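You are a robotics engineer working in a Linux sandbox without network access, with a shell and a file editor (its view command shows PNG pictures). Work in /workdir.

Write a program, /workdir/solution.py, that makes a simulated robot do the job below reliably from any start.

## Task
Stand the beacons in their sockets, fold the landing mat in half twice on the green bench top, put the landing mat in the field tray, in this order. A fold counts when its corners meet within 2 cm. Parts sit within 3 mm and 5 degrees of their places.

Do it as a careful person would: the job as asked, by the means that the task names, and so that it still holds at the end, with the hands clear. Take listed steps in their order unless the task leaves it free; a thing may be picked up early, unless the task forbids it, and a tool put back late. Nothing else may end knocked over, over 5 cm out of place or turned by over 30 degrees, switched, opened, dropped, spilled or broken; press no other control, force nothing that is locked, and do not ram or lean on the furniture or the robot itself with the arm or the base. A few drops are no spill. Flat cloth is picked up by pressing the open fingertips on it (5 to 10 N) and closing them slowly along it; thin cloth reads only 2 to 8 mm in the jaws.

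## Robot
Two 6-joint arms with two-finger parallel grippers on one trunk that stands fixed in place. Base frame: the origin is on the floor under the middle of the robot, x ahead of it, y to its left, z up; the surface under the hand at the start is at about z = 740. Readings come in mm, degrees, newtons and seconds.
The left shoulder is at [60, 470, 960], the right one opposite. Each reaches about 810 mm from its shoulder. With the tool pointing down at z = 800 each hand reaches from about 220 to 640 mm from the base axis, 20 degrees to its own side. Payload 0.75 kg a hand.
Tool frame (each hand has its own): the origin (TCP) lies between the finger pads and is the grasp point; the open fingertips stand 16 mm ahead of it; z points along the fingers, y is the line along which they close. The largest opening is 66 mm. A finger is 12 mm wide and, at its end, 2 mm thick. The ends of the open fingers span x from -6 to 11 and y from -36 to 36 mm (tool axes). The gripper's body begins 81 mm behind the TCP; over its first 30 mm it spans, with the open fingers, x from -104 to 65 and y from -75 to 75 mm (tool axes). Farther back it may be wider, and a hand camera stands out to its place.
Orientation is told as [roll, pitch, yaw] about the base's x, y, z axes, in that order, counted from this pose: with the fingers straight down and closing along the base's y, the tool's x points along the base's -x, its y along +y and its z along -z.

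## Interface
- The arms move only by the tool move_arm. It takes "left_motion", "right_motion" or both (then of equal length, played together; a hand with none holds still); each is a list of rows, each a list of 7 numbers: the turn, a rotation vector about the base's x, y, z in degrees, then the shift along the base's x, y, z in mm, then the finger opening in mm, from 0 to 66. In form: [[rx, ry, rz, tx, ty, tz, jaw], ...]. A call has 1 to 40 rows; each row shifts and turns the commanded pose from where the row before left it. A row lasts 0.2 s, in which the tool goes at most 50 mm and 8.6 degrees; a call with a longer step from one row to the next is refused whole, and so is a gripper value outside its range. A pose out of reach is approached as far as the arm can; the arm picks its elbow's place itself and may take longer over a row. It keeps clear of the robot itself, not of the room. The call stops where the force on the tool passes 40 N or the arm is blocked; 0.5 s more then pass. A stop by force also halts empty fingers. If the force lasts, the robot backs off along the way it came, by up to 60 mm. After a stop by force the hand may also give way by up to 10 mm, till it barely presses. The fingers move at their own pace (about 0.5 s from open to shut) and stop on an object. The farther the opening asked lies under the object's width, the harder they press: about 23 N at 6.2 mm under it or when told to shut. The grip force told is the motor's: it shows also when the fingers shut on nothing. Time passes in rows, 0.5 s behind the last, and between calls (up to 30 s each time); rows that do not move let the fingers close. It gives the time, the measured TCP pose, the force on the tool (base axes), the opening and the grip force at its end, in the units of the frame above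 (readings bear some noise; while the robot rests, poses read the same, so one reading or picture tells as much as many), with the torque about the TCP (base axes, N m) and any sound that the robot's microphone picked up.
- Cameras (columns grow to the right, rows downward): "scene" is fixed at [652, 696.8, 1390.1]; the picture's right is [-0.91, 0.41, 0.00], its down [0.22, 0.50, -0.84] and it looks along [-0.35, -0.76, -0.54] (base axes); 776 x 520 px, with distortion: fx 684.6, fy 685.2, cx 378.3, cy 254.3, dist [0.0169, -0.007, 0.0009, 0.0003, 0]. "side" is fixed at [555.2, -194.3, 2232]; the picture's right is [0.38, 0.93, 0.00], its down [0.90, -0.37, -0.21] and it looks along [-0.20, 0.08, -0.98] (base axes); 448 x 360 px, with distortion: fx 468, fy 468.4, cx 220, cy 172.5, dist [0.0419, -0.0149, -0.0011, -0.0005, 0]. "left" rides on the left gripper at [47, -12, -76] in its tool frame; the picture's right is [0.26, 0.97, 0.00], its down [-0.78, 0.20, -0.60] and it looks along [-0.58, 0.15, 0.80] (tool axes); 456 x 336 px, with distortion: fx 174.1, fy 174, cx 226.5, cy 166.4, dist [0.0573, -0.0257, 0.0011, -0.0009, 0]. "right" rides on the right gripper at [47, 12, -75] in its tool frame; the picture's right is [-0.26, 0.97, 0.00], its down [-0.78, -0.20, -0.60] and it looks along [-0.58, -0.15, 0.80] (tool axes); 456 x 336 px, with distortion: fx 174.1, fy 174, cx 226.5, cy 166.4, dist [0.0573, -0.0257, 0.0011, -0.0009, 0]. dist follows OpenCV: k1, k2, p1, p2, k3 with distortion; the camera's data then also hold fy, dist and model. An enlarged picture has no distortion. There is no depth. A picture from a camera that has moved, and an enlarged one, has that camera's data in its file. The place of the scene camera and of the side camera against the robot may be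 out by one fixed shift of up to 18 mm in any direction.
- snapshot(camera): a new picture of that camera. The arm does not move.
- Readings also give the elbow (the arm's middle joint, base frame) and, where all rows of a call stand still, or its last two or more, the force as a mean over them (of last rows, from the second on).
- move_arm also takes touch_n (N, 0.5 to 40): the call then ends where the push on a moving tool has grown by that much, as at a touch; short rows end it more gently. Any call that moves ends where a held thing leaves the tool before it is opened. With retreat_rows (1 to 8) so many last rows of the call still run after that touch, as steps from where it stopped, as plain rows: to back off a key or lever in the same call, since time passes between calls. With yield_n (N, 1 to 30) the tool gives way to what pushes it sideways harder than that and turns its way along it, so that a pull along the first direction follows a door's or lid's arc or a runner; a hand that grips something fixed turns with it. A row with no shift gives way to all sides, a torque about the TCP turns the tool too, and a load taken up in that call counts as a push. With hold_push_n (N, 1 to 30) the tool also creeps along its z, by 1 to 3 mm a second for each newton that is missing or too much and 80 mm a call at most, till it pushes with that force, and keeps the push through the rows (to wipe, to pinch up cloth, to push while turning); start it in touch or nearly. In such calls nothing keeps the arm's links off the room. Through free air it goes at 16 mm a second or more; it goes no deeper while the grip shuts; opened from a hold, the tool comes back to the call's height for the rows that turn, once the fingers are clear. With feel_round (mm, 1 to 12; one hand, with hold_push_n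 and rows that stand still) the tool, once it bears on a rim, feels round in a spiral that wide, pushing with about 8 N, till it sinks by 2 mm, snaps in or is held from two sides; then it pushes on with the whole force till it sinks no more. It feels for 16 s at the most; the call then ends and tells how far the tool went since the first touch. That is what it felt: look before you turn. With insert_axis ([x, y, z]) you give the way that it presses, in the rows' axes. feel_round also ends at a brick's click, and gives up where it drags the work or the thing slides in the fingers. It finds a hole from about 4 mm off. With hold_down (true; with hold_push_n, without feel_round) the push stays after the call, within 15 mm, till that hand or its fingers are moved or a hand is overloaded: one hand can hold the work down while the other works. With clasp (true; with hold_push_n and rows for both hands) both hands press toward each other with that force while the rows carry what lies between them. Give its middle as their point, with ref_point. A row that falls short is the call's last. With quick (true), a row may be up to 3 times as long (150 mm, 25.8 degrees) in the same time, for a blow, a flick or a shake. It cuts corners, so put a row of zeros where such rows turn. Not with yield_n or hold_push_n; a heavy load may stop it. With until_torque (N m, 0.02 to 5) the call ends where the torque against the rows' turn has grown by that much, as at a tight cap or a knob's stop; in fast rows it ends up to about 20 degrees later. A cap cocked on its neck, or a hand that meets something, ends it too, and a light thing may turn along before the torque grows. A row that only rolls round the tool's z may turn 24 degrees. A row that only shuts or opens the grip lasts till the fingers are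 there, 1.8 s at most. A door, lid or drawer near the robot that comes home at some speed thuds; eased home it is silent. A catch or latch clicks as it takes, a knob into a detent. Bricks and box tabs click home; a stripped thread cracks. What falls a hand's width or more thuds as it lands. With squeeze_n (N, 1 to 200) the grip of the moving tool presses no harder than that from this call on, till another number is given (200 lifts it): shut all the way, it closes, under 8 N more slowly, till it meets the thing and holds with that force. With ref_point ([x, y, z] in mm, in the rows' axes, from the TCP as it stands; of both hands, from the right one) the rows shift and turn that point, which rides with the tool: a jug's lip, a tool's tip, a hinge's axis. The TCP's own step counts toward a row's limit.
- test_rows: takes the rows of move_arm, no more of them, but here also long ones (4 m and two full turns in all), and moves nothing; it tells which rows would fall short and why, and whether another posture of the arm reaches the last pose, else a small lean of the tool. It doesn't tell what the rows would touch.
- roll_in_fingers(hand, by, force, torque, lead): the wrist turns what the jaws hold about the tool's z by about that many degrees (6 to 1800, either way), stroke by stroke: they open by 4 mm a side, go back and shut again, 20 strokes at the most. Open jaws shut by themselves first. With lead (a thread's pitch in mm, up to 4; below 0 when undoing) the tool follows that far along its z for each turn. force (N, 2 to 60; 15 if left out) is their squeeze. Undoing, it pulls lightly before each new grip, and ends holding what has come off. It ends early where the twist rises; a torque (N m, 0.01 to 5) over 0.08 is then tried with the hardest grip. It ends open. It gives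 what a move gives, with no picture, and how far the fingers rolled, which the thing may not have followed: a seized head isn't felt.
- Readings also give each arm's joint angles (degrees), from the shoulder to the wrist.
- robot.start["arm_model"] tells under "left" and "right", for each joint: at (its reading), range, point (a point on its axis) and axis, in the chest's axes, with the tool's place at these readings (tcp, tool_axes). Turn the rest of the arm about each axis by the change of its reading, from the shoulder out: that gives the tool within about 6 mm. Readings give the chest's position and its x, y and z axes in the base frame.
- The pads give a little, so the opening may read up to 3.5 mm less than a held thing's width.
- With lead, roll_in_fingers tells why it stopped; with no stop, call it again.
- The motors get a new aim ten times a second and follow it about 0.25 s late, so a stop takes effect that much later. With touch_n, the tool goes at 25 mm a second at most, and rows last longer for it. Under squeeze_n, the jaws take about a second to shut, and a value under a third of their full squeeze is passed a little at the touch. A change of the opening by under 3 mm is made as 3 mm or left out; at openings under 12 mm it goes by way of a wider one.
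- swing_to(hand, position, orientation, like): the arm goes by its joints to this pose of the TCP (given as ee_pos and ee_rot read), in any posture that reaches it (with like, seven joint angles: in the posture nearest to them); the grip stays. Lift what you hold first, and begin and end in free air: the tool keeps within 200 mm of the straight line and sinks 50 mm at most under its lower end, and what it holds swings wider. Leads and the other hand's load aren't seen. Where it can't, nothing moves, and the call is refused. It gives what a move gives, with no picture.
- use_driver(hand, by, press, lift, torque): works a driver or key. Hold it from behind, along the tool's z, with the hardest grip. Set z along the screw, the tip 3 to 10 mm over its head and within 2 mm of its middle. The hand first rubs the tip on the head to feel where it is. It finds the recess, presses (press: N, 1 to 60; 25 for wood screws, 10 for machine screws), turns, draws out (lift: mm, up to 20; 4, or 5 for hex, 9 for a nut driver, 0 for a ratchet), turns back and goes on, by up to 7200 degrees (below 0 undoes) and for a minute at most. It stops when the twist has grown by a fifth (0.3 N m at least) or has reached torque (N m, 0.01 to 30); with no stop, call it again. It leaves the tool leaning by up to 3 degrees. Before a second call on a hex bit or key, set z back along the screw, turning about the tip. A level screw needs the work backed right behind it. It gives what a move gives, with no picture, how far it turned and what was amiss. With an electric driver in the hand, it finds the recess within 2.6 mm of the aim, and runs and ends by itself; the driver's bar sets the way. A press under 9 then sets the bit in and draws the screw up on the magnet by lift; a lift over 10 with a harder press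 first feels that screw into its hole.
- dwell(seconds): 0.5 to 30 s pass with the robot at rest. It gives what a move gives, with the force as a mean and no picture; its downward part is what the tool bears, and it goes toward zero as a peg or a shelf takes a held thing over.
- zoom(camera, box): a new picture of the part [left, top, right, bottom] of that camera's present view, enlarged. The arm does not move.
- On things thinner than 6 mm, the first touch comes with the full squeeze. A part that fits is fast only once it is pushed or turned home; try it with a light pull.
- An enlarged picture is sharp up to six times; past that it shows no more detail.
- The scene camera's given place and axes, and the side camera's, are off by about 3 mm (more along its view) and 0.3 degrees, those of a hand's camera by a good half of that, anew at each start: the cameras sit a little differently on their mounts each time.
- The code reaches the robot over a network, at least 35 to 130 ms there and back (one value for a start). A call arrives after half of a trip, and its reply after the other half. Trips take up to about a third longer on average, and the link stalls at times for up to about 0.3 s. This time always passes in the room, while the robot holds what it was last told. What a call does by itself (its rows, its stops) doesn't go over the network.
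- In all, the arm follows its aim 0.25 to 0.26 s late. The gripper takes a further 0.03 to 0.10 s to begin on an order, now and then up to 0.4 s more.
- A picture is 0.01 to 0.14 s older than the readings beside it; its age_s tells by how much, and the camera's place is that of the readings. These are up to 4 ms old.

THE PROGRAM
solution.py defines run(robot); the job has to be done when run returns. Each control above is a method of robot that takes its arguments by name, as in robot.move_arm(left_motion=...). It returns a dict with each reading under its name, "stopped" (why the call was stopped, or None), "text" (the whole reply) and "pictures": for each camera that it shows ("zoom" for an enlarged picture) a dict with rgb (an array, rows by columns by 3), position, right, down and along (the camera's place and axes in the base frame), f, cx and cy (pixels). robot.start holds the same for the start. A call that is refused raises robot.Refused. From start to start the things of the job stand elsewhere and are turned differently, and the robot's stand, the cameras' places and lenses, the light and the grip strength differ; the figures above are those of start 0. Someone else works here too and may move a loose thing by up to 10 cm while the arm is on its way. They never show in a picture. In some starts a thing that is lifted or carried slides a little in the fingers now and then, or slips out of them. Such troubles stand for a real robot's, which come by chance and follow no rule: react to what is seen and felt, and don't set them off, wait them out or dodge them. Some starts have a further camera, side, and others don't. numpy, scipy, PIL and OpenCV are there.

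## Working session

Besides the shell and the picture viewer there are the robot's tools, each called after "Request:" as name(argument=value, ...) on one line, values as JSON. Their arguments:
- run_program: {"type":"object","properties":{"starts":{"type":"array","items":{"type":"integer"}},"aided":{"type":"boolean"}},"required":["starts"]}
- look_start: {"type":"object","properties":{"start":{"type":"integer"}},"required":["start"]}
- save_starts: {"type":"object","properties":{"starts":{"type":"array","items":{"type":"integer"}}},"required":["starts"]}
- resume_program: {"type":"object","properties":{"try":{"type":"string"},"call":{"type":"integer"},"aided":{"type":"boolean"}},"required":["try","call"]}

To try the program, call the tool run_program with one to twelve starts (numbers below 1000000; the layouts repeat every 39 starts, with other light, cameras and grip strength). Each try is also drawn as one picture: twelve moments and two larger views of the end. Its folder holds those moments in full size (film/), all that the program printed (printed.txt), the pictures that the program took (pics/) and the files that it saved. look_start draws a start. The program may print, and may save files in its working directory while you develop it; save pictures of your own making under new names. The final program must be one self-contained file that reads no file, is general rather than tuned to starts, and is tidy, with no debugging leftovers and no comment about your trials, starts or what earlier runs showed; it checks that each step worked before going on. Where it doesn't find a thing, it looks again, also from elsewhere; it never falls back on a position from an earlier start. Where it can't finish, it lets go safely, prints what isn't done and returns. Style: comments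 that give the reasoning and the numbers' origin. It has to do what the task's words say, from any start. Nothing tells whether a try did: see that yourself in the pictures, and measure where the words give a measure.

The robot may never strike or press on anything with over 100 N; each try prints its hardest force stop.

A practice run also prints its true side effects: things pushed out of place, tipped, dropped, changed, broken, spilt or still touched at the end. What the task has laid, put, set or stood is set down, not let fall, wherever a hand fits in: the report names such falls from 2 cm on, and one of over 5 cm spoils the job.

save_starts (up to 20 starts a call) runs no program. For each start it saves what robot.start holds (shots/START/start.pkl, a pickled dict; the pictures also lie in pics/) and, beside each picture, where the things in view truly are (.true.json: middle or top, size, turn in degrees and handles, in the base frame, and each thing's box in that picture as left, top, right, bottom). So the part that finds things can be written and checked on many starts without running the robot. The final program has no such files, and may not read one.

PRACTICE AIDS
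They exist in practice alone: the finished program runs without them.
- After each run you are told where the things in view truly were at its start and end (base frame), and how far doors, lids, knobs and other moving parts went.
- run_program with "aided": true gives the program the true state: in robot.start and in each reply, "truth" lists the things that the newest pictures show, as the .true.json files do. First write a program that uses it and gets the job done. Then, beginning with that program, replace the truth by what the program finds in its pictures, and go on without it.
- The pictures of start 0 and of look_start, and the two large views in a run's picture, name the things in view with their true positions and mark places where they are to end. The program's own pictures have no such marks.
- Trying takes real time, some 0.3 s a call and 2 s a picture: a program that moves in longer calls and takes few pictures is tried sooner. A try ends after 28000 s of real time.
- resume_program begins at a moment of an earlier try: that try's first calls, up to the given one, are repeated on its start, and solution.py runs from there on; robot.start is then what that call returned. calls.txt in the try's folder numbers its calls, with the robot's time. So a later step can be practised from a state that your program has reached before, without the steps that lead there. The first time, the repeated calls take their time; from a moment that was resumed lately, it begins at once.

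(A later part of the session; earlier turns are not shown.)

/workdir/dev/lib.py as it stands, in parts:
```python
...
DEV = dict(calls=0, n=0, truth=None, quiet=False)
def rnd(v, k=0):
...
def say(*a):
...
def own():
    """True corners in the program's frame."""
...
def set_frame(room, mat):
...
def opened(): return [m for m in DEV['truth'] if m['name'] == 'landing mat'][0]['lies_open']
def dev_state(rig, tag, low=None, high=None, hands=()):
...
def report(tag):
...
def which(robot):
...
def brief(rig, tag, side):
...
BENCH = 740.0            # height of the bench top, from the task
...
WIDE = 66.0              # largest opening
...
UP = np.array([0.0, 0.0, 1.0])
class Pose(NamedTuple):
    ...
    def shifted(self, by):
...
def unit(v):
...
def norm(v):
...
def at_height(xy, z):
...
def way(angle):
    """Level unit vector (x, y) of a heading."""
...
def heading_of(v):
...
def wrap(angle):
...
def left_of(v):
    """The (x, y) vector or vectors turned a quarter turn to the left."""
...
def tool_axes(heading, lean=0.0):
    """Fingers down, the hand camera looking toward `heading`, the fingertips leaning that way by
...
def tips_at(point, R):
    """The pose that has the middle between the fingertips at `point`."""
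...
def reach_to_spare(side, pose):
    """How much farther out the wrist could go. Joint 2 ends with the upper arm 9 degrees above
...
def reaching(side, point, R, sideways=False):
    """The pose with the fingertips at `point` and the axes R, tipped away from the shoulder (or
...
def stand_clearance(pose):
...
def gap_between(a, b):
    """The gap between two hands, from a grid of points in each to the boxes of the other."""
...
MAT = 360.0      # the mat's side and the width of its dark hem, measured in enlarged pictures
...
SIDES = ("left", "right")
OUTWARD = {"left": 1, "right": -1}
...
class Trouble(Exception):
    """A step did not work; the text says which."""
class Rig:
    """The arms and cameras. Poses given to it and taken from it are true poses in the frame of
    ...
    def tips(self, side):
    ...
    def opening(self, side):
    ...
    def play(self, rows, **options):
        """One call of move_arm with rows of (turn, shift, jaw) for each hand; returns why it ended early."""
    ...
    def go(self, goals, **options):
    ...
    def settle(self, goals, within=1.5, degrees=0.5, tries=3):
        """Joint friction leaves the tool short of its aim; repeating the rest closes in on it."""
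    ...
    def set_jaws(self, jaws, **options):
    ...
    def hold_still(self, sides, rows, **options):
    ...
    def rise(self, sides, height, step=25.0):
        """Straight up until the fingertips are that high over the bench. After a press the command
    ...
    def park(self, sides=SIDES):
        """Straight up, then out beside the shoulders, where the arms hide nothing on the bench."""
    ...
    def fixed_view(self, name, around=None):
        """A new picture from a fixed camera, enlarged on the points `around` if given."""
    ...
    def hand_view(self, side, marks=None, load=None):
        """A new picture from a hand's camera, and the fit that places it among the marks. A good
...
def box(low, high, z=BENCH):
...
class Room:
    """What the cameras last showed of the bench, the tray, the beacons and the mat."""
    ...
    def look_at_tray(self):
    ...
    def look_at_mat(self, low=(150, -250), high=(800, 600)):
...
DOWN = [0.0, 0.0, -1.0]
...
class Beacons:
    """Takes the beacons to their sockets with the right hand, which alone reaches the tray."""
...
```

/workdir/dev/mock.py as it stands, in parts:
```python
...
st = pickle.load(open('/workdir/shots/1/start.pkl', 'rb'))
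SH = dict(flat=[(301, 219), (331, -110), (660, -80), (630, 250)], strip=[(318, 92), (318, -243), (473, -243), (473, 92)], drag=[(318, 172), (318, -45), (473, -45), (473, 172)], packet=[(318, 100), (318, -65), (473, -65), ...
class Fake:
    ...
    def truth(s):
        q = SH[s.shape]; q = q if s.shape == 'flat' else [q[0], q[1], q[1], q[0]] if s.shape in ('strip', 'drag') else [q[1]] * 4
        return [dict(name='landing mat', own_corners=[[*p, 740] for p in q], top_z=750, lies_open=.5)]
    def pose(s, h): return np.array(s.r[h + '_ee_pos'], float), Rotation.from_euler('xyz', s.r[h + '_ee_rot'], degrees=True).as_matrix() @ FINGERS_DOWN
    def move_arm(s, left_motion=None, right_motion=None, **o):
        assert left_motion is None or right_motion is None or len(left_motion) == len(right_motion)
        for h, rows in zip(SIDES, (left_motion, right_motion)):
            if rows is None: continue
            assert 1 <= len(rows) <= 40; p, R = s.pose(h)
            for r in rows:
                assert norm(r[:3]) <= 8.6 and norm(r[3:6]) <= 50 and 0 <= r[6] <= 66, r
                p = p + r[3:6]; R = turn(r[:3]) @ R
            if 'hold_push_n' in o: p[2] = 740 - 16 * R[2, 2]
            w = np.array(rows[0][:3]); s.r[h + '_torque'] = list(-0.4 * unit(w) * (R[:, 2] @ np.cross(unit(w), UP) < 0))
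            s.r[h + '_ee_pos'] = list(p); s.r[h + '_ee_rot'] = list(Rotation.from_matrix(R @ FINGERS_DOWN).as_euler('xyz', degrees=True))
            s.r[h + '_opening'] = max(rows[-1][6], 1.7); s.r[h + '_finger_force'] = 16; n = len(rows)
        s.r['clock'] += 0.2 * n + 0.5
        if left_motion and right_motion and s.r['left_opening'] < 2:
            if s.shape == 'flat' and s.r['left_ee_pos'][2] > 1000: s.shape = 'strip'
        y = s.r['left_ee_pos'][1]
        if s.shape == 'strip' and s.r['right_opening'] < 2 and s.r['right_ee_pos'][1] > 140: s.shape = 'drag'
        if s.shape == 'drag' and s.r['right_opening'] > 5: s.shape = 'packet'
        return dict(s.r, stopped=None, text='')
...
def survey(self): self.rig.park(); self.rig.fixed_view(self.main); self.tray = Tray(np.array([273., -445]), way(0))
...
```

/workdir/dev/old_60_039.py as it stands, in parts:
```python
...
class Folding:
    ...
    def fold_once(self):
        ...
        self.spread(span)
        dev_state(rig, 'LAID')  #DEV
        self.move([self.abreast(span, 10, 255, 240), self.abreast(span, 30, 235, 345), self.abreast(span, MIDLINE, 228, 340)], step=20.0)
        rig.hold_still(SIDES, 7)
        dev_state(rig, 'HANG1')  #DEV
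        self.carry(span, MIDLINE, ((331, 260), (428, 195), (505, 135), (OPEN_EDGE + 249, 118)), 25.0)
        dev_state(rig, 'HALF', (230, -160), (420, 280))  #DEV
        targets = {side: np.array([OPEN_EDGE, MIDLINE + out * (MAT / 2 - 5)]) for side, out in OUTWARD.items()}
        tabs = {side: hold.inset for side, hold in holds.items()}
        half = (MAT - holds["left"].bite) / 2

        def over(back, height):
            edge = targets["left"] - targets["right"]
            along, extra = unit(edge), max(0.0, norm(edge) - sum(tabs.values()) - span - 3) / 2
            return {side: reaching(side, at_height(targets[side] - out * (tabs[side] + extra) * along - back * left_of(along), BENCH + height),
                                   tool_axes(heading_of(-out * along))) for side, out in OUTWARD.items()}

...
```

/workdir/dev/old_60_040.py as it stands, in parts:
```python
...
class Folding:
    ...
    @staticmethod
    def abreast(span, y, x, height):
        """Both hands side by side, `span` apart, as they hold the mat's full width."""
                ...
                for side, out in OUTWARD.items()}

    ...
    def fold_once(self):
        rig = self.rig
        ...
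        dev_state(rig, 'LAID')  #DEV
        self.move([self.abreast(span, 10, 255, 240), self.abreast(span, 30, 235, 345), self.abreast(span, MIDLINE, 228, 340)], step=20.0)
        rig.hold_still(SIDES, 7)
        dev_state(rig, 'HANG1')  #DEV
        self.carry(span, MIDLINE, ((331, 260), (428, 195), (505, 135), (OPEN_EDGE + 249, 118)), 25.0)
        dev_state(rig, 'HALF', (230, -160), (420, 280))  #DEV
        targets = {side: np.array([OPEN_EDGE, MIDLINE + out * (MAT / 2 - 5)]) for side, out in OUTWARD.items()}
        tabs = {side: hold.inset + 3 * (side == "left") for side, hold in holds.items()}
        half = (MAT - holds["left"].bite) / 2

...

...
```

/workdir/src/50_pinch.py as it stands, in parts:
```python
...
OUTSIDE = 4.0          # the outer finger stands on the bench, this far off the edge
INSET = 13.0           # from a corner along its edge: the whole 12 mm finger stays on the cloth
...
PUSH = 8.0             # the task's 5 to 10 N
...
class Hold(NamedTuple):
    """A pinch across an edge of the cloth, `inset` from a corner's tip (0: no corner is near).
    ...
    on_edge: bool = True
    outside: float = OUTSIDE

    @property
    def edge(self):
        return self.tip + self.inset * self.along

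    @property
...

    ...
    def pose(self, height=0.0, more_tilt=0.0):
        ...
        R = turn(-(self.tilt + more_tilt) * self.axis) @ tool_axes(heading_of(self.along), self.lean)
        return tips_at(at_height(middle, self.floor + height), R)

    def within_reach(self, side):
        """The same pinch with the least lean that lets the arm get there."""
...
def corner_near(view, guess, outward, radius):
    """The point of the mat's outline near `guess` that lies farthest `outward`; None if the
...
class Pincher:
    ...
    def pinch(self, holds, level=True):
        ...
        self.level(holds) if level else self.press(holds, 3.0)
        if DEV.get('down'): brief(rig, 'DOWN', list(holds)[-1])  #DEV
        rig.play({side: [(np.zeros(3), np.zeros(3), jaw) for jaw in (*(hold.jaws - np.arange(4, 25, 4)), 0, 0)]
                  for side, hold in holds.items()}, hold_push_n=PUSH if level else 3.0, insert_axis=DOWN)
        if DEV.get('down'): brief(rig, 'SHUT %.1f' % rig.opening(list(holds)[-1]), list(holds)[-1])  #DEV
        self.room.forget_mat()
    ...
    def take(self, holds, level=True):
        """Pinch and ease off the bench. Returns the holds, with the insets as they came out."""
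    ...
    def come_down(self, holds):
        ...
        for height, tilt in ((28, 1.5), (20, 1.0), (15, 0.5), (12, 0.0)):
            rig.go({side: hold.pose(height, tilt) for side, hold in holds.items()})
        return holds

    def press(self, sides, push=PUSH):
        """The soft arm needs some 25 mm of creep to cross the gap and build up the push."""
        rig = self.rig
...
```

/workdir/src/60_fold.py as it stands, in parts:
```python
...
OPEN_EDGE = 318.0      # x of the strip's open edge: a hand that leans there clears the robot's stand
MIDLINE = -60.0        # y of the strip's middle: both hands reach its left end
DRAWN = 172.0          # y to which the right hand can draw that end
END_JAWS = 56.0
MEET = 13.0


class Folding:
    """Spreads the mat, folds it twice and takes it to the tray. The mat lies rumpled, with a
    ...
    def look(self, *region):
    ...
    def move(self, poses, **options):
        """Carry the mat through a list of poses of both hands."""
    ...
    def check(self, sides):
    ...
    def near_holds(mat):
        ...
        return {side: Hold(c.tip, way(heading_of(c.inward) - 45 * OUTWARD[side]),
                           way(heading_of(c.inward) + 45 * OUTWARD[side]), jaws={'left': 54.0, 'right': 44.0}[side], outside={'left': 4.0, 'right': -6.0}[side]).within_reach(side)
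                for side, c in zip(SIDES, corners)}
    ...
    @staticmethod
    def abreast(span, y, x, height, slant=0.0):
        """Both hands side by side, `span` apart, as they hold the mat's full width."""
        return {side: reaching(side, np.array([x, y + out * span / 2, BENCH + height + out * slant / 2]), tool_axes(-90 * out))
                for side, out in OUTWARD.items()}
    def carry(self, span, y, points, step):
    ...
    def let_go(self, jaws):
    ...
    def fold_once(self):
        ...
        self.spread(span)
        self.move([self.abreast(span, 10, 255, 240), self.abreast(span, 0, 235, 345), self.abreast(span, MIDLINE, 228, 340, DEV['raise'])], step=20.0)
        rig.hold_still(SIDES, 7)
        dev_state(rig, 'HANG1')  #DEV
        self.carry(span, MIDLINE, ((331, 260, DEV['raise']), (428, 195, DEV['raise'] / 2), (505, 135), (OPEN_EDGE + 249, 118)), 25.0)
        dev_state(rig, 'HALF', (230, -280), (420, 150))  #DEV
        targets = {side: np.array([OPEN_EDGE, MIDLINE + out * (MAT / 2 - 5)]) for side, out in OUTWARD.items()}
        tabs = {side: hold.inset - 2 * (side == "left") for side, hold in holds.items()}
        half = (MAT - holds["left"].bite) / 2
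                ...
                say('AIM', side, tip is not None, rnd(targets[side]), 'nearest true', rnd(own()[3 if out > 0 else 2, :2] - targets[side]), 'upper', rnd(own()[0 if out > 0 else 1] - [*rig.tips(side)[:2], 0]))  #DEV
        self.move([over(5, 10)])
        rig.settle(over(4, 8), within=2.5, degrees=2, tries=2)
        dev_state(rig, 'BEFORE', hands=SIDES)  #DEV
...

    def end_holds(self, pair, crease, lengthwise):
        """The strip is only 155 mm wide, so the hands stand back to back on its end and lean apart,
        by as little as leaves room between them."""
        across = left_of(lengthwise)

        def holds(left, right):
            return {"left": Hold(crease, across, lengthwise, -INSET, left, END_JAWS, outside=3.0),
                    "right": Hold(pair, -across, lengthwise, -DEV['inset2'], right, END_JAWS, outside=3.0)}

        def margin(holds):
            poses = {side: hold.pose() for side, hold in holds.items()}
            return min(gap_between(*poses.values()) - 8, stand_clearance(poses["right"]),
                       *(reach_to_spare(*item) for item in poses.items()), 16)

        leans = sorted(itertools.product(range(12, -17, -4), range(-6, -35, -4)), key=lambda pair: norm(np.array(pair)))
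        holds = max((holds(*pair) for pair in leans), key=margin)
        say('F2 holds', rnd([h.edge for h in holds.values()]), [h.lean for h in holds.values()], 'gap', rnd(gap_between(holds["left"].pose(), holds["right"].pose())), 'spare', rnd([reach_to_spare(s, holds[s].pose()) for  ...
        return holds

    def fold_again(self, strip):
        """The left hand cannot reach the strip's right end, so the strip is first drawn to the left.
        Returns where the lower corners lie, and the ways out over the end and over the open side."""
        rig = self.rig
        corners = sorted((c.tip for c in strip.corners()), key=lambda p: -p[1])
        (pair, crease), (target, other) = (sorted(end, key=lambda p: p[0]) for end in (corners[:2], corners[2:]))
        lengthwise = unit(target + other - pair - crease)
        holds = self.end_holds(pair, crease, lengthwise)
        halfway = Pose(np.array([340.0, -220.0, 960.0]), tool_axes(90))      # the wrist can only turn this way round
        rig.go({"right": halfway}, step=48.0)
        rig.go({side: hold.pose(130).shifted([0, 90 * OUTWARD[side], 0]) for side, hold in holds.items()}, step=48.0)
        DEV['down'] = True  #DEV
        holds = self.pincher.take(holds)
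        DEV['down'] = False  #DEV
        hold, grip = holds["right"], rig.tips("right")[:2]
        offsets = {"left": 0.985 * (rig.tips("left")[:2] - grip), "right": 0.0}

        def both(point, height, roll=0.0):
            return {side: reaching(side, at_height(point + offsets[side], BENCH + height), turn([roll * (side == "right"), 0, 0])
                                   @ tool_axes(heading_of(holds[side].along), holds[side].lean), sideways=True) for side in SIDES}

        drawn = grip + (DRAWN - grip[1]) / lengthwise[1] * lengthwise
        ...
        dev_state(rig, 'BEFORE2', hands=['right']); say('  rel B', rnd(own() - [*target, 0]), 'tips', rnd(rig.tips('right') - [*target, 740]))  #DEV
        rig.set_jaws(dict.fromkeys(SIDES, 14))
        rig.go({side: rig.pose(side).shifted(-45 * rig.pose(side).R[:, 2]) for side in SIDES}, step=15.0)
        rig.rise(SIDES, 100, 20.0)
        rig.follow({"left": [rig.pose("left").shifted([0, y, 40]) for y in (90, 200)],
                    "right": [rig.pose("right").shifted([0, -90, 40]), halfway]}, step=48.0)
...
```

```bash
cd /workdir && cp src/50_pinch.py dev/old_50_041.py && python3 - <<'E'
import re
p='src/50_pinch.py'; s=open(p).read()
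s=s.replace('''    outside: float = OUTSIDE

    @property
    def edge''','''    outside: float = OUTSIDE
    anchored: bool = False

    @property
    def edge''')
s=s.replace('''        return tips_at(at_height(middle, self.floor + height), R)
''','''        behind = 0.01 * max(self.lean, 0) * max(height - 12, 0)      # a leaning hand's camera looks far ahead
        return tips_at(at_height(middle - behind * self.along, self.floor + height), R)

    def closing_rows(self):
        """The first 24 mm go slowly, until the cloth has buckled. Anchored, the hand moves along as
        the fingers close, so that the inner one stands still and keeps the layers from sliding."""
        jaws = np.r_[self.jaws - np.arange(0, 24, 4), np.linspace(self.jaws - 24, 0, 4), 0, 0]
        return [(np.zeros(3), at_height(self.anchored * (jaw - following) / 2 * self.inward, 0), jaw)
                for jaw, following in zip(jaws, jaws[1:])]
''')
s=s.replace('''        rig.play({side: [(np.zeros(3), np.zeros(3), jaw) for jaw in (*(hold.jaws - np.arange(4, 25, 4)), 0, 0)]
                  for side, hold in holds.items()}, hold_push_n=PUSH if level else 3.0, insert_axis=DOWN)
''','''        rig.play({side: hold.closing_rows() for side, hold in holds.items()},
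                 hold_push_n=PUSH if level else 3.0, insert_axis=DOWN)
''')
s=s.replace("brief(rig, 'DOWN', list(holds)[-1])","brief(rig, 'DOWN', list(holds)[0])").replace("brief(rig, 'SHUT %.1f' % rig.opening(list(holds)[-1]), list(holds)[-1])","brief(rig, 'SHUT %.1f' % rig.opening(list(holds)[0]), list(holds)[0])")
s=s.replace('''            rig.go({side: hold.pose(height, tilt) for side, hold in holds.items()})
        return holds
''','''            rig.go({side: hold.pose(height, tilt) for side, hold in holds.items()})
        if any(norm(rig.pose(side).p - hold.pose(12).p) > 25 for side, hold in holds.items()):
            raise Trouble("a hand did not get to the mat")
        return holds
''')
open(p,'w').write(s)

p='src/60_fold.py'; s=open(p).read()
head=s[:s.index('    def end_holds')]
head=head.replace('''MIDLINE = -60.0        # y of the strip's middle: both hands reach its left end
DRAWN = 172.0          # y to which the right hand can draw that end
END_JAWS = 56.0
MEET = 13.0
''','''MIDLINE = 68.0         # y of the strip's middle: both hands reach its right end
DRAWN = -180.0         # y to which the left hand can draw that end
''')
head=head.replace("jaws={'left': 54.0, 'right': 44.0}[side], outside={'left': 4.0, 'right': -6.0}[side])","jaws={'left': 56.0, 'right': 48.0}[side])")
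head=head.replace('''self.abreast(span, MIDLINE, 228, 340, DEV['raise'])], step=20.0)
        rig.hold_still(SIDES, 7)
''','''self.abreast(span, MIDLINE, 228, 340)], step=20.0)
        if DEV['brush']:
            dev_state(rig, 'HANG0')  #DEV
            self.carry(span, MIDLINE, ((520, 268),), 25.0)
            dev_state(rig, 'BRUSH')  #DEV
            self.carry(span, MIDLINE, ((520, 345), (300, 350), (228, 340)), 30.0)
        rig.hold_still(SIDES, 7)
''')
head=head.replace("((331, 260, DEV['raise']), (428, 195, DEV['raise'] / 2), (505, 135), (OPEN_EDGE + 249, 118))","((331, 260), (428, 195), (505, 135), (OPEN_EDGE + 249, 118))")
head=head.replace("dev_state(rig, 'HALF', (230, -280), (420, 150))","dev_state(rig, 'HALF', (230, -150), (420, 280))")
head=head.replace("def abreast(span, y, x, height, slant=0.0):","def abreast(span, y, x, height):").replace("BENCH + height + out * slant / 2","BENCH + height")
head=head.replace('''        self.move([over(5, 10)])
        rig.settle(over(4, 8), within=2.5, degrees=2, tries=2)''','''        self.move([over(1, 10)])
        rig.settle(over(0, 8), within=2.5, degrees=2, tries=2)''')
head=head.replace('''tabs = {side: hold.inset - 2 * (side == "left") for side, hold in holds.items()}''','''tabs = {side: hold.inset for side, hold in holds.items()}''')
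tail='''    def end_holds(self, pair, crease, lengthwise):
        """The strip is only 155 mm wide, so the hands stand one behind the other on its end and lean
        apart, by as little as leaves room between them."""
        across = -left_of(lengthwise)

        def holds(left, right):
            return {"left": Hold(pair, across, lengthwise, DEV['inset2'], left, WIDE - 1, outside=2.0, anchored=DEV['anchor']),
                    "right": Hold(crease, across, lengthwise, -INSET, right, WIDE - 1, outside=2.0, anchored=DEV['anchor'])}

        def margin(holds):
            poses = {side: hold.pose() for side, hold in holds.items()}
            return min(gap_between(*poses.values()) - 6, stand_clearance(poses["left"]),
                       *(reach_to_spare(*item) for item in poses.items()), 14)

        leans = sorted(itertools.product(range(16, 41, 4), range(4, -25, -4)), key=lambda pair: norm(np.array(pair)))
        holds = max((holds(*pair) for pair in leans), key=margin)
        say('F2 holds', rnd([h.edge for h in holds.values()]), [h.lean for h in holds.values()], 'gap', rnd(gap_between(holds["left"].pose(), holds["right"].pose())), 'spare', rnd([reach_to_spare(s, holds[s].pose()) for s in SIDES]), 'stand', rnd(stand_clearance(holds['left'].pose())))  #DEV
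        return holds

    def fold_again(self, strip):
        """The right hand cannot reach the strip's left end, so the strip is first drawn to the right.
        Returns the way from the new crease to the corners."""
        rig = self.rig
        corners = sorted((c.tip for c in strip.corners()), key=lambda p: p[1])
        (pair, crease), (target, other) = (sorted(end, key=lambda p: p[0]) for end in (corners[:2], corners[2:]))
        lengthwise = unit(target + other - pair - crease)
        holds = self.end_holds(pair, crease, lengthwise)
        rig.go({side: hold.pose(130).shifted([0, 110 * OUTWARD[side], 0]) for side, hold in holds.items()}, step=48.0)
        DEV['down'] = True  #DEV
        holds = self.pincher.take(holds)
        DEV['down'] = False  #DEV
        hold, grip = holds["left"], rig.tips("left")[:2]
        apart = 0.985 * (rig.tips("right")[:2] - grip)

        def both(point, height):
            return {side: reaching(side, at_height(point + apart * (side == "right"), BENCH + height),
                                   tool_axes(heading_of(hold.along), holds[side].lean), sideways=True) for side in SIDES}

        drawn = grip + (DRAWN - grip[1]) / lengthwise[1] * lengthwise
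        self.move([both((grip + drawn) / 2, 60), both(drawn, 145)], step=20.0)
        dev_state(rig, 'DRAWN', (230, -40), (560, 140))  #DEV
        target = target + ((drawn - target) @ lengthwise + 235) * lengthwise
        outward = lengthwise - hold.along
        seen = (corner_near(rig.fixed_view(name, box(target - 110, target + 110)), target, outward, 75) for name in rig.fixed)
        target, radius = next(((tip, 30) for tip in seen if tip is not None), (target, 60))
        say('AIM2 fixed', radius, rnd(target), 'true', rnd(own()[[0, 3], :2] - target))  #DEV
        apart = norm(apart) * way(heading_of(hold.along) + np.clip(wrap(heading_of(other - corners[2 + int(corners[2][0] > corners[3][0])]) - heading_of(hold.along)), -8, 8))
        half = (MAT - 8 - hold.bite) / 2

        def over(back, height):
            return both(target + (hold.inset + 2) * hold.along - back * lengthwise, height)

        def arc(angle):
            forward, height = (half - 14) * way(angle)
            return half - forward, height

        for points in ((arc(105), arc(80), arc(50)), ((42, 58),), ((26, 32),)):
            self.move([over(*point) for point in points], step=22.0)
            view, fit = rig.hand_view("left")
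            tip = corner_near(view, target, outward, radius)
            target, radius = (target, radius) if tip is None else (tip, 20)
            say('AIM2', tip is not None, rnd(target), 'true', rnd(np.c_[own()[[0, 3], :2] - target, own()[[0, 3], 2]]), 'held', rnd(own()[[1, 2]] - (rig.tips('left') - [0, 0, 740])))  #DEV
        self.move([over(DEV['flop'] + 3, 17)], step=18.0)
        rig.settle(over(DEV['flop'], 12), within=2.5, degrees=2, tries=2)
        self.check(SIDES)
        dev_state(rig, 'BEFORE2', hands=['left']); say('  rel B', rnd(own() - [*target, 0]), 'tips', rnd([rig.tips(s) - [*target, 740] for s in SIDES])); DEV['B'] = target  #DEV
        self.let_go(14)
        rig.go({side: rig.pose(side).shifted([0, 120 * OUTWARD[side], 40]) for side in SIDES}, step=48.0)
        return lengthwise

    # ---- into the tray

    def stow(self, packet, lengthwise):
        """Taken deep by its last crease, the packet is bound like a book: it trails over the bench
        and the tray's rim with its layers in place."""
        rig, room = self.rig, self.room
        near, far = sorted(sorted((c.tip for c in packet.corners()), key=lambda p: p @ lengthwise)[:2], key=lambda p: p[0])
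        square = heading_of(lengthwise) - 90
        along = way(square + np.clip(wrap(heading_of(far - near) - square), -10, 10))
        middle = (near + far) / 2
        middle = middle + (packet.middle - middle) @ along * along
        room.look_at_tray()
        hold = Hold(middle, along, left_of(along), 0.0, jaws=DEV['sjaws'], tilt=1.0, outside=3.0, anchored=DEV['sanchor']).within_reach("right")
        DEV['down'] = True  #DEV
        self.pincher.take({"right": hold}, level=False)
        dev_state(rig, 'TAKEN', hands=['right']); report('S0=')  #DEV
        tray, grip = room.tray, rig.tips("right")[:2]
        axes = np.array([tray.ahead, left_of(tray.ahead)])
        start, end = axes @ (grip - tray.middle), -80.0
        lane = np.clip(start[0], -22, 22)
        trailer, poses = grip + 110 * hold.inward, []
        lefts = np.linspace(start[1], end, 24)[1:]
        for left in lefts:
            point = tray.middle + np.array([np.interp(left, (130, start[1]), (lane, start[0])), left]) @ axes
            trailer = point + 110 * unit(trailer - point)
            height = np.interp(left, (end, 0, 150, 230), (22, 50, 50, 20))
            poses.append({"right": reaching("right", at_height(point, BENCH + height), tool_axes(heading_of(trailer - point) - 90))})
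        k = int((lefts > 200).sum())  #DEV
        self.move(poses[:k], step=20.0); dev_state(rig, 'RIM'); report('S1='); poses = poses[k:]  #DEV
        self.move(poses, step=20.0)
        rig.settle({"right": poses[-1]["right"].shifted(-8 * UP)}, within=3, degrees=2)
        dev_state(rig, 'THERE'); report('S2=')  #DEV
        rig.set_jaws({"right": 22})
        rig.rise(["right"], 90, 20.0)
'''
tail=tail.replace("heading_of(other - corners[2 + int(corners[2][0] > corners[3][0])])","slant")
tail=tail.replace("        lengthwise = unit(target + other - pair - crease)\n","        lengthwise, slant = unit(target + other - pair - crease), heading_of(other - target)\n")
open(p,'w').write(head+tail)
E
cat > dev/e30.py <<'E'
STARTS = [1, 17, 3, 6, 7, 20, 11, 14, 16, 19, 24, 33]
def run(robot):
    try: job(robot)
    except Trouble as t: say('GAVE UP', t); print('GAVE UP', t)
def job(robot):
    n = STARTS.index(which(robot)); DEV['quiet'] = True
    DEV['brush'] = n % 2 == 0; DEV['anchor'] = n // 2 % 2 == 0; DEV['inset2'] = 24.0; DEV['flop'] = 7
    DEV['sjaws'] = (56.0, 44.0)[n // 6]; DEV['sanchor'] = n % 3 != 0
    say('VAR', *('%s=%s' % (k, DEV[k]) for k in ('brush', 'anchor', 'sjaws', 'sanchor')))
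    rig = Rig(robot); room = Room(rig); room.survey(); set_frame(room, room.look_at_mat())
    Beacons(rig, room).run(); say('BEACONS done', rig.readings['clock'])
    f = Folding(rig, room)
    f.fold_once()
    strip = f.look((200, -190), (580, 330)); t = own(); dev_state(rig, 'F1', (270, -140), (510, 270))
    say('FOLD1 err', rnd(t[0] - t[3]), rnd(t[1] - t[2]), 'open', opened())
    lengthwise = f.fold_again(strip)
    packet = f.look((200, -260), (580, 200)); c = packet.middle; dev_state(rig, 'F2', c - 120, c + 120); report('F2='); say('  rel B', rnd(own() - [*DEV['B'], 0]))
    f.stow(packet, lengthwise); c = room.tray.middle
    rig.park(); dev_state(rig, 'IN', c - 140, c + 140); report('IN=')
E
python3 - <<'E'
p='/workdir/dev/mock.py'; s=open(p).read()
s=s.replace("strip=[(318, 92), (318, -243), (473, -243), (473, 92)], drag=[(318, 172), (318, -45), (473, -45), (473, 172)], packet=[(318, 100), (318, -65), (473, -65), (473, 100)]","strip=[(318, 235), (318, -100), (473, -100), (473, 235)], drag=[(318, 55), (318, -180), (473, -180), (473, 55)], packet=[(318, 55), (318, -100), (473, -100), (473, 55)]")
s=s.replace("s.r['right_opening'] < 2 and s.r['right_ee_pos'][1] > 140","s.r['left_opening'] < 2 and s.r['left_ee_pos'][1] < -150").replace("else [q[1]] * 4","else [q[0]] * 4")
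open(p,'w').write(s)
E
./build.py dev/e30.py && python3 dev/mock.py 0 && grep -vE "TRUE|fit|^ [0-9]+ t=" /tmp/mock/log.txt | cut -c1-220 | tail -50; grep -E "^ [0-9]+ t=" /tmp/mock/log.txt | tail -42 | cut -c1-170
```

```text
/workdir/solution.py 1711 lines
  corner d17 [319, 234] was [320, 234]
AIM left True [319, 234] nearest true [0, 0] upper [-23, 13, 0]
  corner d18 [318, -98] was [319, -99]
AIM right True [318, -98] nearest true [0, -3] upper [-23, -14, 0]
  corner d19 [334, 234] was [319, 234]
AIM left False [319, 234] nearest true [0, 0] upper [-15, 13, 0]
  corner d20 [326, -97] was [318, -98]
AIM right True [326, -97] nearest true [-8, -4] upper [-15, -15, 0]
BEFORE [[319, 234, 0], [318, -101, 0], [318, -101, 0], [319, 234, 0]] tips [[320, 221, 10], [327, -84, 10]] far 334 open 0.5
mat [[473, -98], [473, 232], [319, 233], [319, -98]] area 0.40 True
F1 [[319, 234, 0], [318, -101, 0], [318, -101, 0], [319, 234, 0]] tips [[235, 625, 294], [235, -625, 294]] far 334 open 0.5
FOLD1 err [0, 0, 0] [0, 0, 0] open 0.5
F2 holds [[343, -98], [460, -98]] [32, 0] gap 26 spare [15, 39] stand 53
  corner d23 [318, -99] was [319, -98]
  corner d25 [471, -99] was [473, -98]
  edge d27 off -1.0
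  edge d29 off 0.0
  LEVEL left z 0.4 off -1.0 [(2.4, 0), (1.8, 0), (1.2, 0), (0.6, 0), (0.0, 0), (-0.6, -40)]
  LEVEL right z 0.1 off -1.0 [(2.8, 0), (2.1, 0), (1.4, 0), (0.7, 0), (0.0, -40), (0.0, 0)]
  DOWN [[-23, 304, 0], [-24, -30, 0], [-24, -30, 0], [-23, 304, 0]] tips [342, -70, 0] spread 334
  SHUT 1.7 [[-23, 272, 0], [-24, -63, 0], [-24, -63, 0], [-23, 272, 0]] tips [342, -38, 0] spread 334
PINCH [('left', 1.7, 16, 24, [342, -38, 760]), ('right', 1.7, 16, -13, [458, -37, 760])]
DRAWN [[318, 54, 0], [318, -180, 0], [318, -180, 0], [318, 54, 0]] tips [[342, -180, 145], [456, -179, 145]] far 234 open 0.5
  corner d30 [320, 54] was [319, 55]
AIM2 fixed 30 [320, 54] true [[-2, 0], [-2, 0]]
  corner d31 [319, 54] was [320, 54]
AIM2 True [319, 54] true [[-1, 0, 0], [-1, 0, 0]] held [[-28, -174, -100], [-28, -174, -100]]
  corner d32 [319, 54] was [319, 54]
AIM2 True [319, 54] true [[-1, 0, 0], [-1, 0, 0]] held [[-27, -192, -58], [-27, -192, -58]]
  corner d33 [319, 54] was [319, 54]
AIM2 True [319, 54] true [[-1, 0, 0], [-1, 0, 0]] held [[-27, -208, -32], [-27, -208, -32]]
BEFORE2 [[318, 54, 0], [318, -180, 0], [318, -180, 0], [318, 54, 0]] tips [[345, 47, 12], [459, 46, 12]] far 234 open 0.5
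  rel B [[-1, 0, 0], [-1, -234, 0], [-1, -234, 0], [-1, 0, 0]] tips [[26, -7, 12], [140, -8, 12]]
mat [[471, -100], [473, 53], [321, 55], [319, -98]] area 0.19 True
F2 [[318, 54, 0], [318, 54, 0], [318, 54, 0], [318, 54, 0]] tips [[235, 625, 294], [235, -625, 294]] far 0 open 0.5
F2= [[0, 0, 0], [0, 0, 0], [0, 0, 0], [0, 0, 0]] at [318, 54] spread 0 flat 0 open 0.5
  rel B [[-1, 0, 0], [-1, 0, 0], [-1, 0, 0], [-1, 0, 0]]
  edge d36 off -0.6
  edge d38 off -0.0
  DOWN [[-77, 129, 0], [-77, 129, 0], [-77, 129, 0], [-77, 129, 0]] tips [395, -75, 0] spread 0
  SHUT 1.7 [[-77, 129, 0], [-77, 129, 0], [-77, 129, 0], [-77, 129, 0]] tips [395, -75, 0] spread 0
PINCH [('right', 1.7, 16, 0, [395, -75, 760])]
TAKEN [[318, 54, 0], [318, 54, 0], [318, 54, 0], [318, 54, 0]] tips [[235, 625, 294], [395, -75, 20]] far 0 open 0.5
S0= [[0, 0, 0], [0, 0, 0], [0, 0, 0], [0, 0, 0]] at [318, 54] spread 0 flat 0 open 0.5
RIM [[318, 54, 0], [318, 54, 0], [318, 54, 0], [318, 54, 0]] tips [[235, 625, 294], [401, -231, 26]] far 0 open 0.5
S1= [[0, 0, 0], [0, 0, 0], [0, 0, 0], [0, 0, 0]] at [318, 54] spread 0 flat 0 open 0.5
THERE [[318, 54, 0], [318, 54, 0], [318, 54, 0], [318, 54, 0]] tips [[235, 625, 294], [404, -525, 14]] far 0 open 0.5
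S2= [[0, 0, 0], [0, 0, 0], [0, 0, 0], [0, 0, 0]] at [318, 54] spread 0 flat 0 open 0.5
IN [[318, 54, 0], [318, 54, 0], [318, 54, 0], [318, 54, 0]] tips [[235, 625, 294], [235, -625, 294]] far 0 open 0.5
IN= [[0, 0, 0], [0, 0, 0], [0, 0, 0], [0, 0, 0]] at [318, 54] spread 0 flat 0 open 0.5
 59 t=61 l [235.0,625.0,1050.0] [-0.1,-0.2,-0.0] F[0,1,0] o12.0 g16 | r [235.0,-625.0,1050.0] [0.1,-0.0,0.0] F[0,0,0] o12.0 g16   
 64 t=64 l [296.8,41.7,883.5] [4.1,-31.9,-2.2] F[0,1,0] o12.0 g16 | r [460.0,-178.5,886.0] [3.5,-0.0,0.0] F[0,0,0] o12.0 g16   
 65 t=65 l [312.8,-68.8,833.5] [6.5,-31.8,-3.4] F[0,1,0] o65.0 g16 | r [460.0,-69.0,835.9] [5.5,-0.0,0.0] F[0,0,0] o65.0 g16 squeeze_n  
 68 t=66 l [323.0,-69.8,798.5] [6.5,-31.8,-3.4] F[0,1,0] o65.0 g16 | r [458.0,-70.0,800.9] [5.5,-0.0,0.0] F[0,0,0] o65.0 g16   
 71 t=67 l [328.4,-70.7,781.5] [5.9,-31.9,-3.1] F[0,1,0] o65.0 g16 | r [458.0,-69.9,783.9] [5.0,0.0,-0.0] F[0,0,0] o65.0 g16   
 72 t=68 l [331.0,-70.6,773.5] [5.3,-31.9,-2.8] F[0,1,0] o65.0 g16 | r [458.0,-69.8,776.0] [4.5,0.0,-0.0] F[0,0,0] o65.0 g16   
 73 t=68 l [332.6,-70.4,768.5] [4.7,-31.9,-2.5] F[0,1,0] o65.0 g16 | r [458.0,-69.6,771.0] [4.0,0.0,-0.0] F[0,0,0] o65.0 g16   
 74 t=69 l [333.5,-70.3,765.5] [4.1,-31.9,-2.2] F[0,1,0] o65.0 g16 | r [458.0,-69.5,768.0] [3.5,0.0,-0.0] F[0,0,0] o65.0 g16   
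 75 t=72 l [333.5,-70.3,753.9] [4.1,-31.9,-2.2] F[0,1,0] o65.0 g16 | r [458.0,-69.5,756.1] [3.5,0.0,-0.0] F[0,0,0] o65.0 g16 hold_push_n hold_down  
 76 t=73 l [333.5,-70.3,753.9] [3.3,-32.0,-1.7] F[0,1,0] o65.0 g16 | r [458.0,-69.5,756.1] [2.8,0.0,-0.0] F[0,0,0] o65.0 g16 hold_push_n hold_down  
 77 t=74 l [333.5,-70.3,753.9] [2.5,-32.0,-1.3] F[0,1,0] o65.0 g16 | r [458.0,-69.5,756.1] [2.1,0.0,-0.0] F[0,0,0] o65.0 g16 hold_push_n hold_down  
 78 t=75 l [333.5,-70.3,753.9] [1.7,-32.0,-0.9] F[0,1,0] o65.0 g16 | r [458.0,-69.5,756.1] [1.4,0.0,-0.0] F[0,0,0] o65.0 g16 hold_push_n hold_down  
 79 t=76 l [333.5,-70.3,753.9] [0.8,-32.0,-0.4] F[0,1,0] o65.0 g16 | r [458.0,-69.5,756.1] [0.7,0.0,-0.0] F[0,0,0] o65.0 g16 hold_push_n hold_down  
 80 t=78 l [333.5,-70.3,753.9] [0.0,-32.0,0.0] F[0,1,0] o65.0 g16 | r [458.0,-69.5,756.1] [0.0,0.0,-0.0] F[0,0,0] o65.0 g16 hold_push_n hold_down  
 81 t=79 l [333.5,-70.3,753.9] [-0.8,-32.0,0.4] F[0,1,0] o65.0 g16 | r [458.0,-69.5,756.1] [0.0,0.0,-0.0] F[0,0,0] o65.0 g16 hold_push_n hold_down  
 83 t=81 l [333.5,-37.8,753.6] [-0.8,-32.0,0.4] F[0,1,0] o1.7 g16 | r [458.0,-37.0,756.0] [0.0,0.0,-0.0] F[0,0,0] o1.7 g16 hold_push_n  
 85 t=82 l [333.5,-37.8,773.6] [-0.8,-32.0,0.4] F[0,1,0] o1.7 g16 | r [458.0,-37.0,776.0] [0.0,0.0,-0.0] F[0,0,0] o1.7 g16   
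 86 t=85 l [333.5,-172.8,896.5] [-36.4,-26.7,18.4] F[0,1,0] o1.7 g16 | r [456.3,-179.0,901.0] [-0.0,-0.0,-0.0] F[0,0,0] o1.7 g16   
 90 t=87 l [337.5,-6.6,853.5] [-0.0,-32.0,-0.0] F[0,1,0] o1.7 g16 | r [460.3,-10.7,855.6] [12.0,-0.0,0.0] F[0,0,0] o1.7 g16   
 92 t=89 l [336.5,12.0,811.6] [0.0,-32.0,-0.0] F[0,1,0] o1.7 g16 | r [459.3,6.8,813.4] [16.0,-0.0,0.0] F[0,0,0] o1.7 g16   
 94 t=89 l [336.5,28.0,785.6] [-0.0,-32.0,0.0] F[0,1,0] o1.7 g16 | r [459.3,20.8,786.6] [24.0,-0.0,0.0] F[0,0,0] o1.7 g16   
 96 t=90 l [336.5,44.0,770.6] [-0.0,-32.0,0.0] F[0,1,0] o1.7 g16 | r [459.3,35.7,771.1] [28.0,-0.0,0.0] F[0,0,0] o1.7 g16   
 97 t=91 l [336.5,47.0,765.6] [0.0,-32.0,-0.0] F[0,1,0] o1.7 g16 | r [459.3,37.8,765.6] [32.0,-0.0,0.0] F[0,0,0] o1.7 g16   
 99 t=92 l [336.5,47.0,765.6] [0.0,-32.0,-0.0] F[0,1,0] o14.0 g16 | r [459.3,37.8,765.6] [32.0,-0.0,0.0] F[0,0,0] o14.0 g16   
 100 t=93 l [336.5,47.0,843.6] [0.0,-32.0,-0.0] F[0,1,0] o14.0 g16 | r [459.3,37.8,843.6] [32.0,-0.0,0.0] F[0,0,0] o14.0 g16   
 101 t=94 l [336.5,167.0,883.6] [0.0,-32.0,-0.0] F[0,1,0] o14.0 g16 | r [459.3,-82.2,883.6] [32.0,-0.0,0.0] F[0,0,0] o14.0 g16   
 102 t=97 l [235.0,625.0,1050.0] [-0.0,-0.0,-0.0] F[0,1,0] o14.0 g16 | r [235.0,-625.0,1050.0] [0.0,-0.0,-0.1] F[0,0,0] o14.0 g16   
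 107 t=101 r [395.3,-74.8,836.0] [3.0,-0.0,-0.7] F[0,0,0] o56.0 g16 squeeze_n  
 109 t=101 r [395.3,-75.5,801.0] [3.0,0.0,-0.8] F[0,0,0] o56.0 g16   
 111 t=102 r [395.3,-75.3,784.0] [2.5,-0.0,-0.8] F[0,0,0] o56.0 g16   
 112 t=103 r [395.3,-75.2,776.0] [2.0,-0.0,-0.8] F[0,0,0] o56.0 g16   
 113 t=103 r [395.3,-75.0,771.0] [1.5,-0.0,-0.8] F[0,0,0] o56.0 g16   
 114 t=104 r [395.3,-74.9,768.0] [1.0,-0.0,-0.8] F[0,0,0] o56.0 g16   
 115 t=107 r [395.3,-74.9,756.4] [1.0,-0.0,-0.8] F[0,0,0] o56.0 g16 hold_push_n hold_down  
 117 t=110 r [395.3,-74.9,756.4] [1.0,-0.0,-0.8] F[0,0,0] o1.7 g16 hold_push_n  
 119 t=111 r [395.3,-74.9,776.0] [1.0,-0.0,-0.8] F[0,0,0] o1.7 g16   
 121 t=113 r [401.0,-231.3,782.1] [-0.0,-0.0,1.3] F[0,0,0] o1.7 g16   
 123 t=118 r [404.0,-525.0,778.0] [0.0,0.0,0.3] F[0,0,0] o1.7 g16   
 124 t=119 r [404.0,-525.0,770.0] [0.0,-0.0,0.3] F[0,0,0] o1.7 g16   
 126 t=119 r [404.0,-525.0,770.0] [0.0,-0.0,0.3] F[0,0,0] o22.0 g16   
 127 t=121 r [404.0,-525.0,846.0] [0.0,-0.0,0.3] F[0,0,0] o22.0 g16   
 128 t=123 r [235.0,-625.0,1050.0] [0.0,0.0,0.0] F[0,0,0] o22.0 g16   
```

```bash
cd /workdir && python3 - <<'E'
p='src/60_fold.py'; s=open(p).read()
s=s.replace('''        self.let_go(14)
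        rig.go({side: rig.pose(side).shifted([0, 120''','''        rig.set_jaws(dict.fromkeys(SIDES, 14))
        rig.go({side: rig.pose(side).shifted(-42 * unit(rig.pose(side).R[:, 2] * [0, 1, 1])) for side in SIDES}, step=15.0)
        rig.rise(SIDES, 90, 20.0)
        rig.go({side: rig.pose(side).shifted([0, 120''')
open(p,'w').write(s)
E
./build.py dev/e30.py && python3 dev/mock.py 1 && tail -1 /tmp/mock/log.txt && cp src/60_fold.py dev/old_60_042.py
```

```text
/workdir/solution.py 1713 lines
IN= [[0, 0, 0], [0, 0, 0], [0, 0, 0], [0, 0, 0]] at [318, 54] spread 0 flat 0 open 0.5
```

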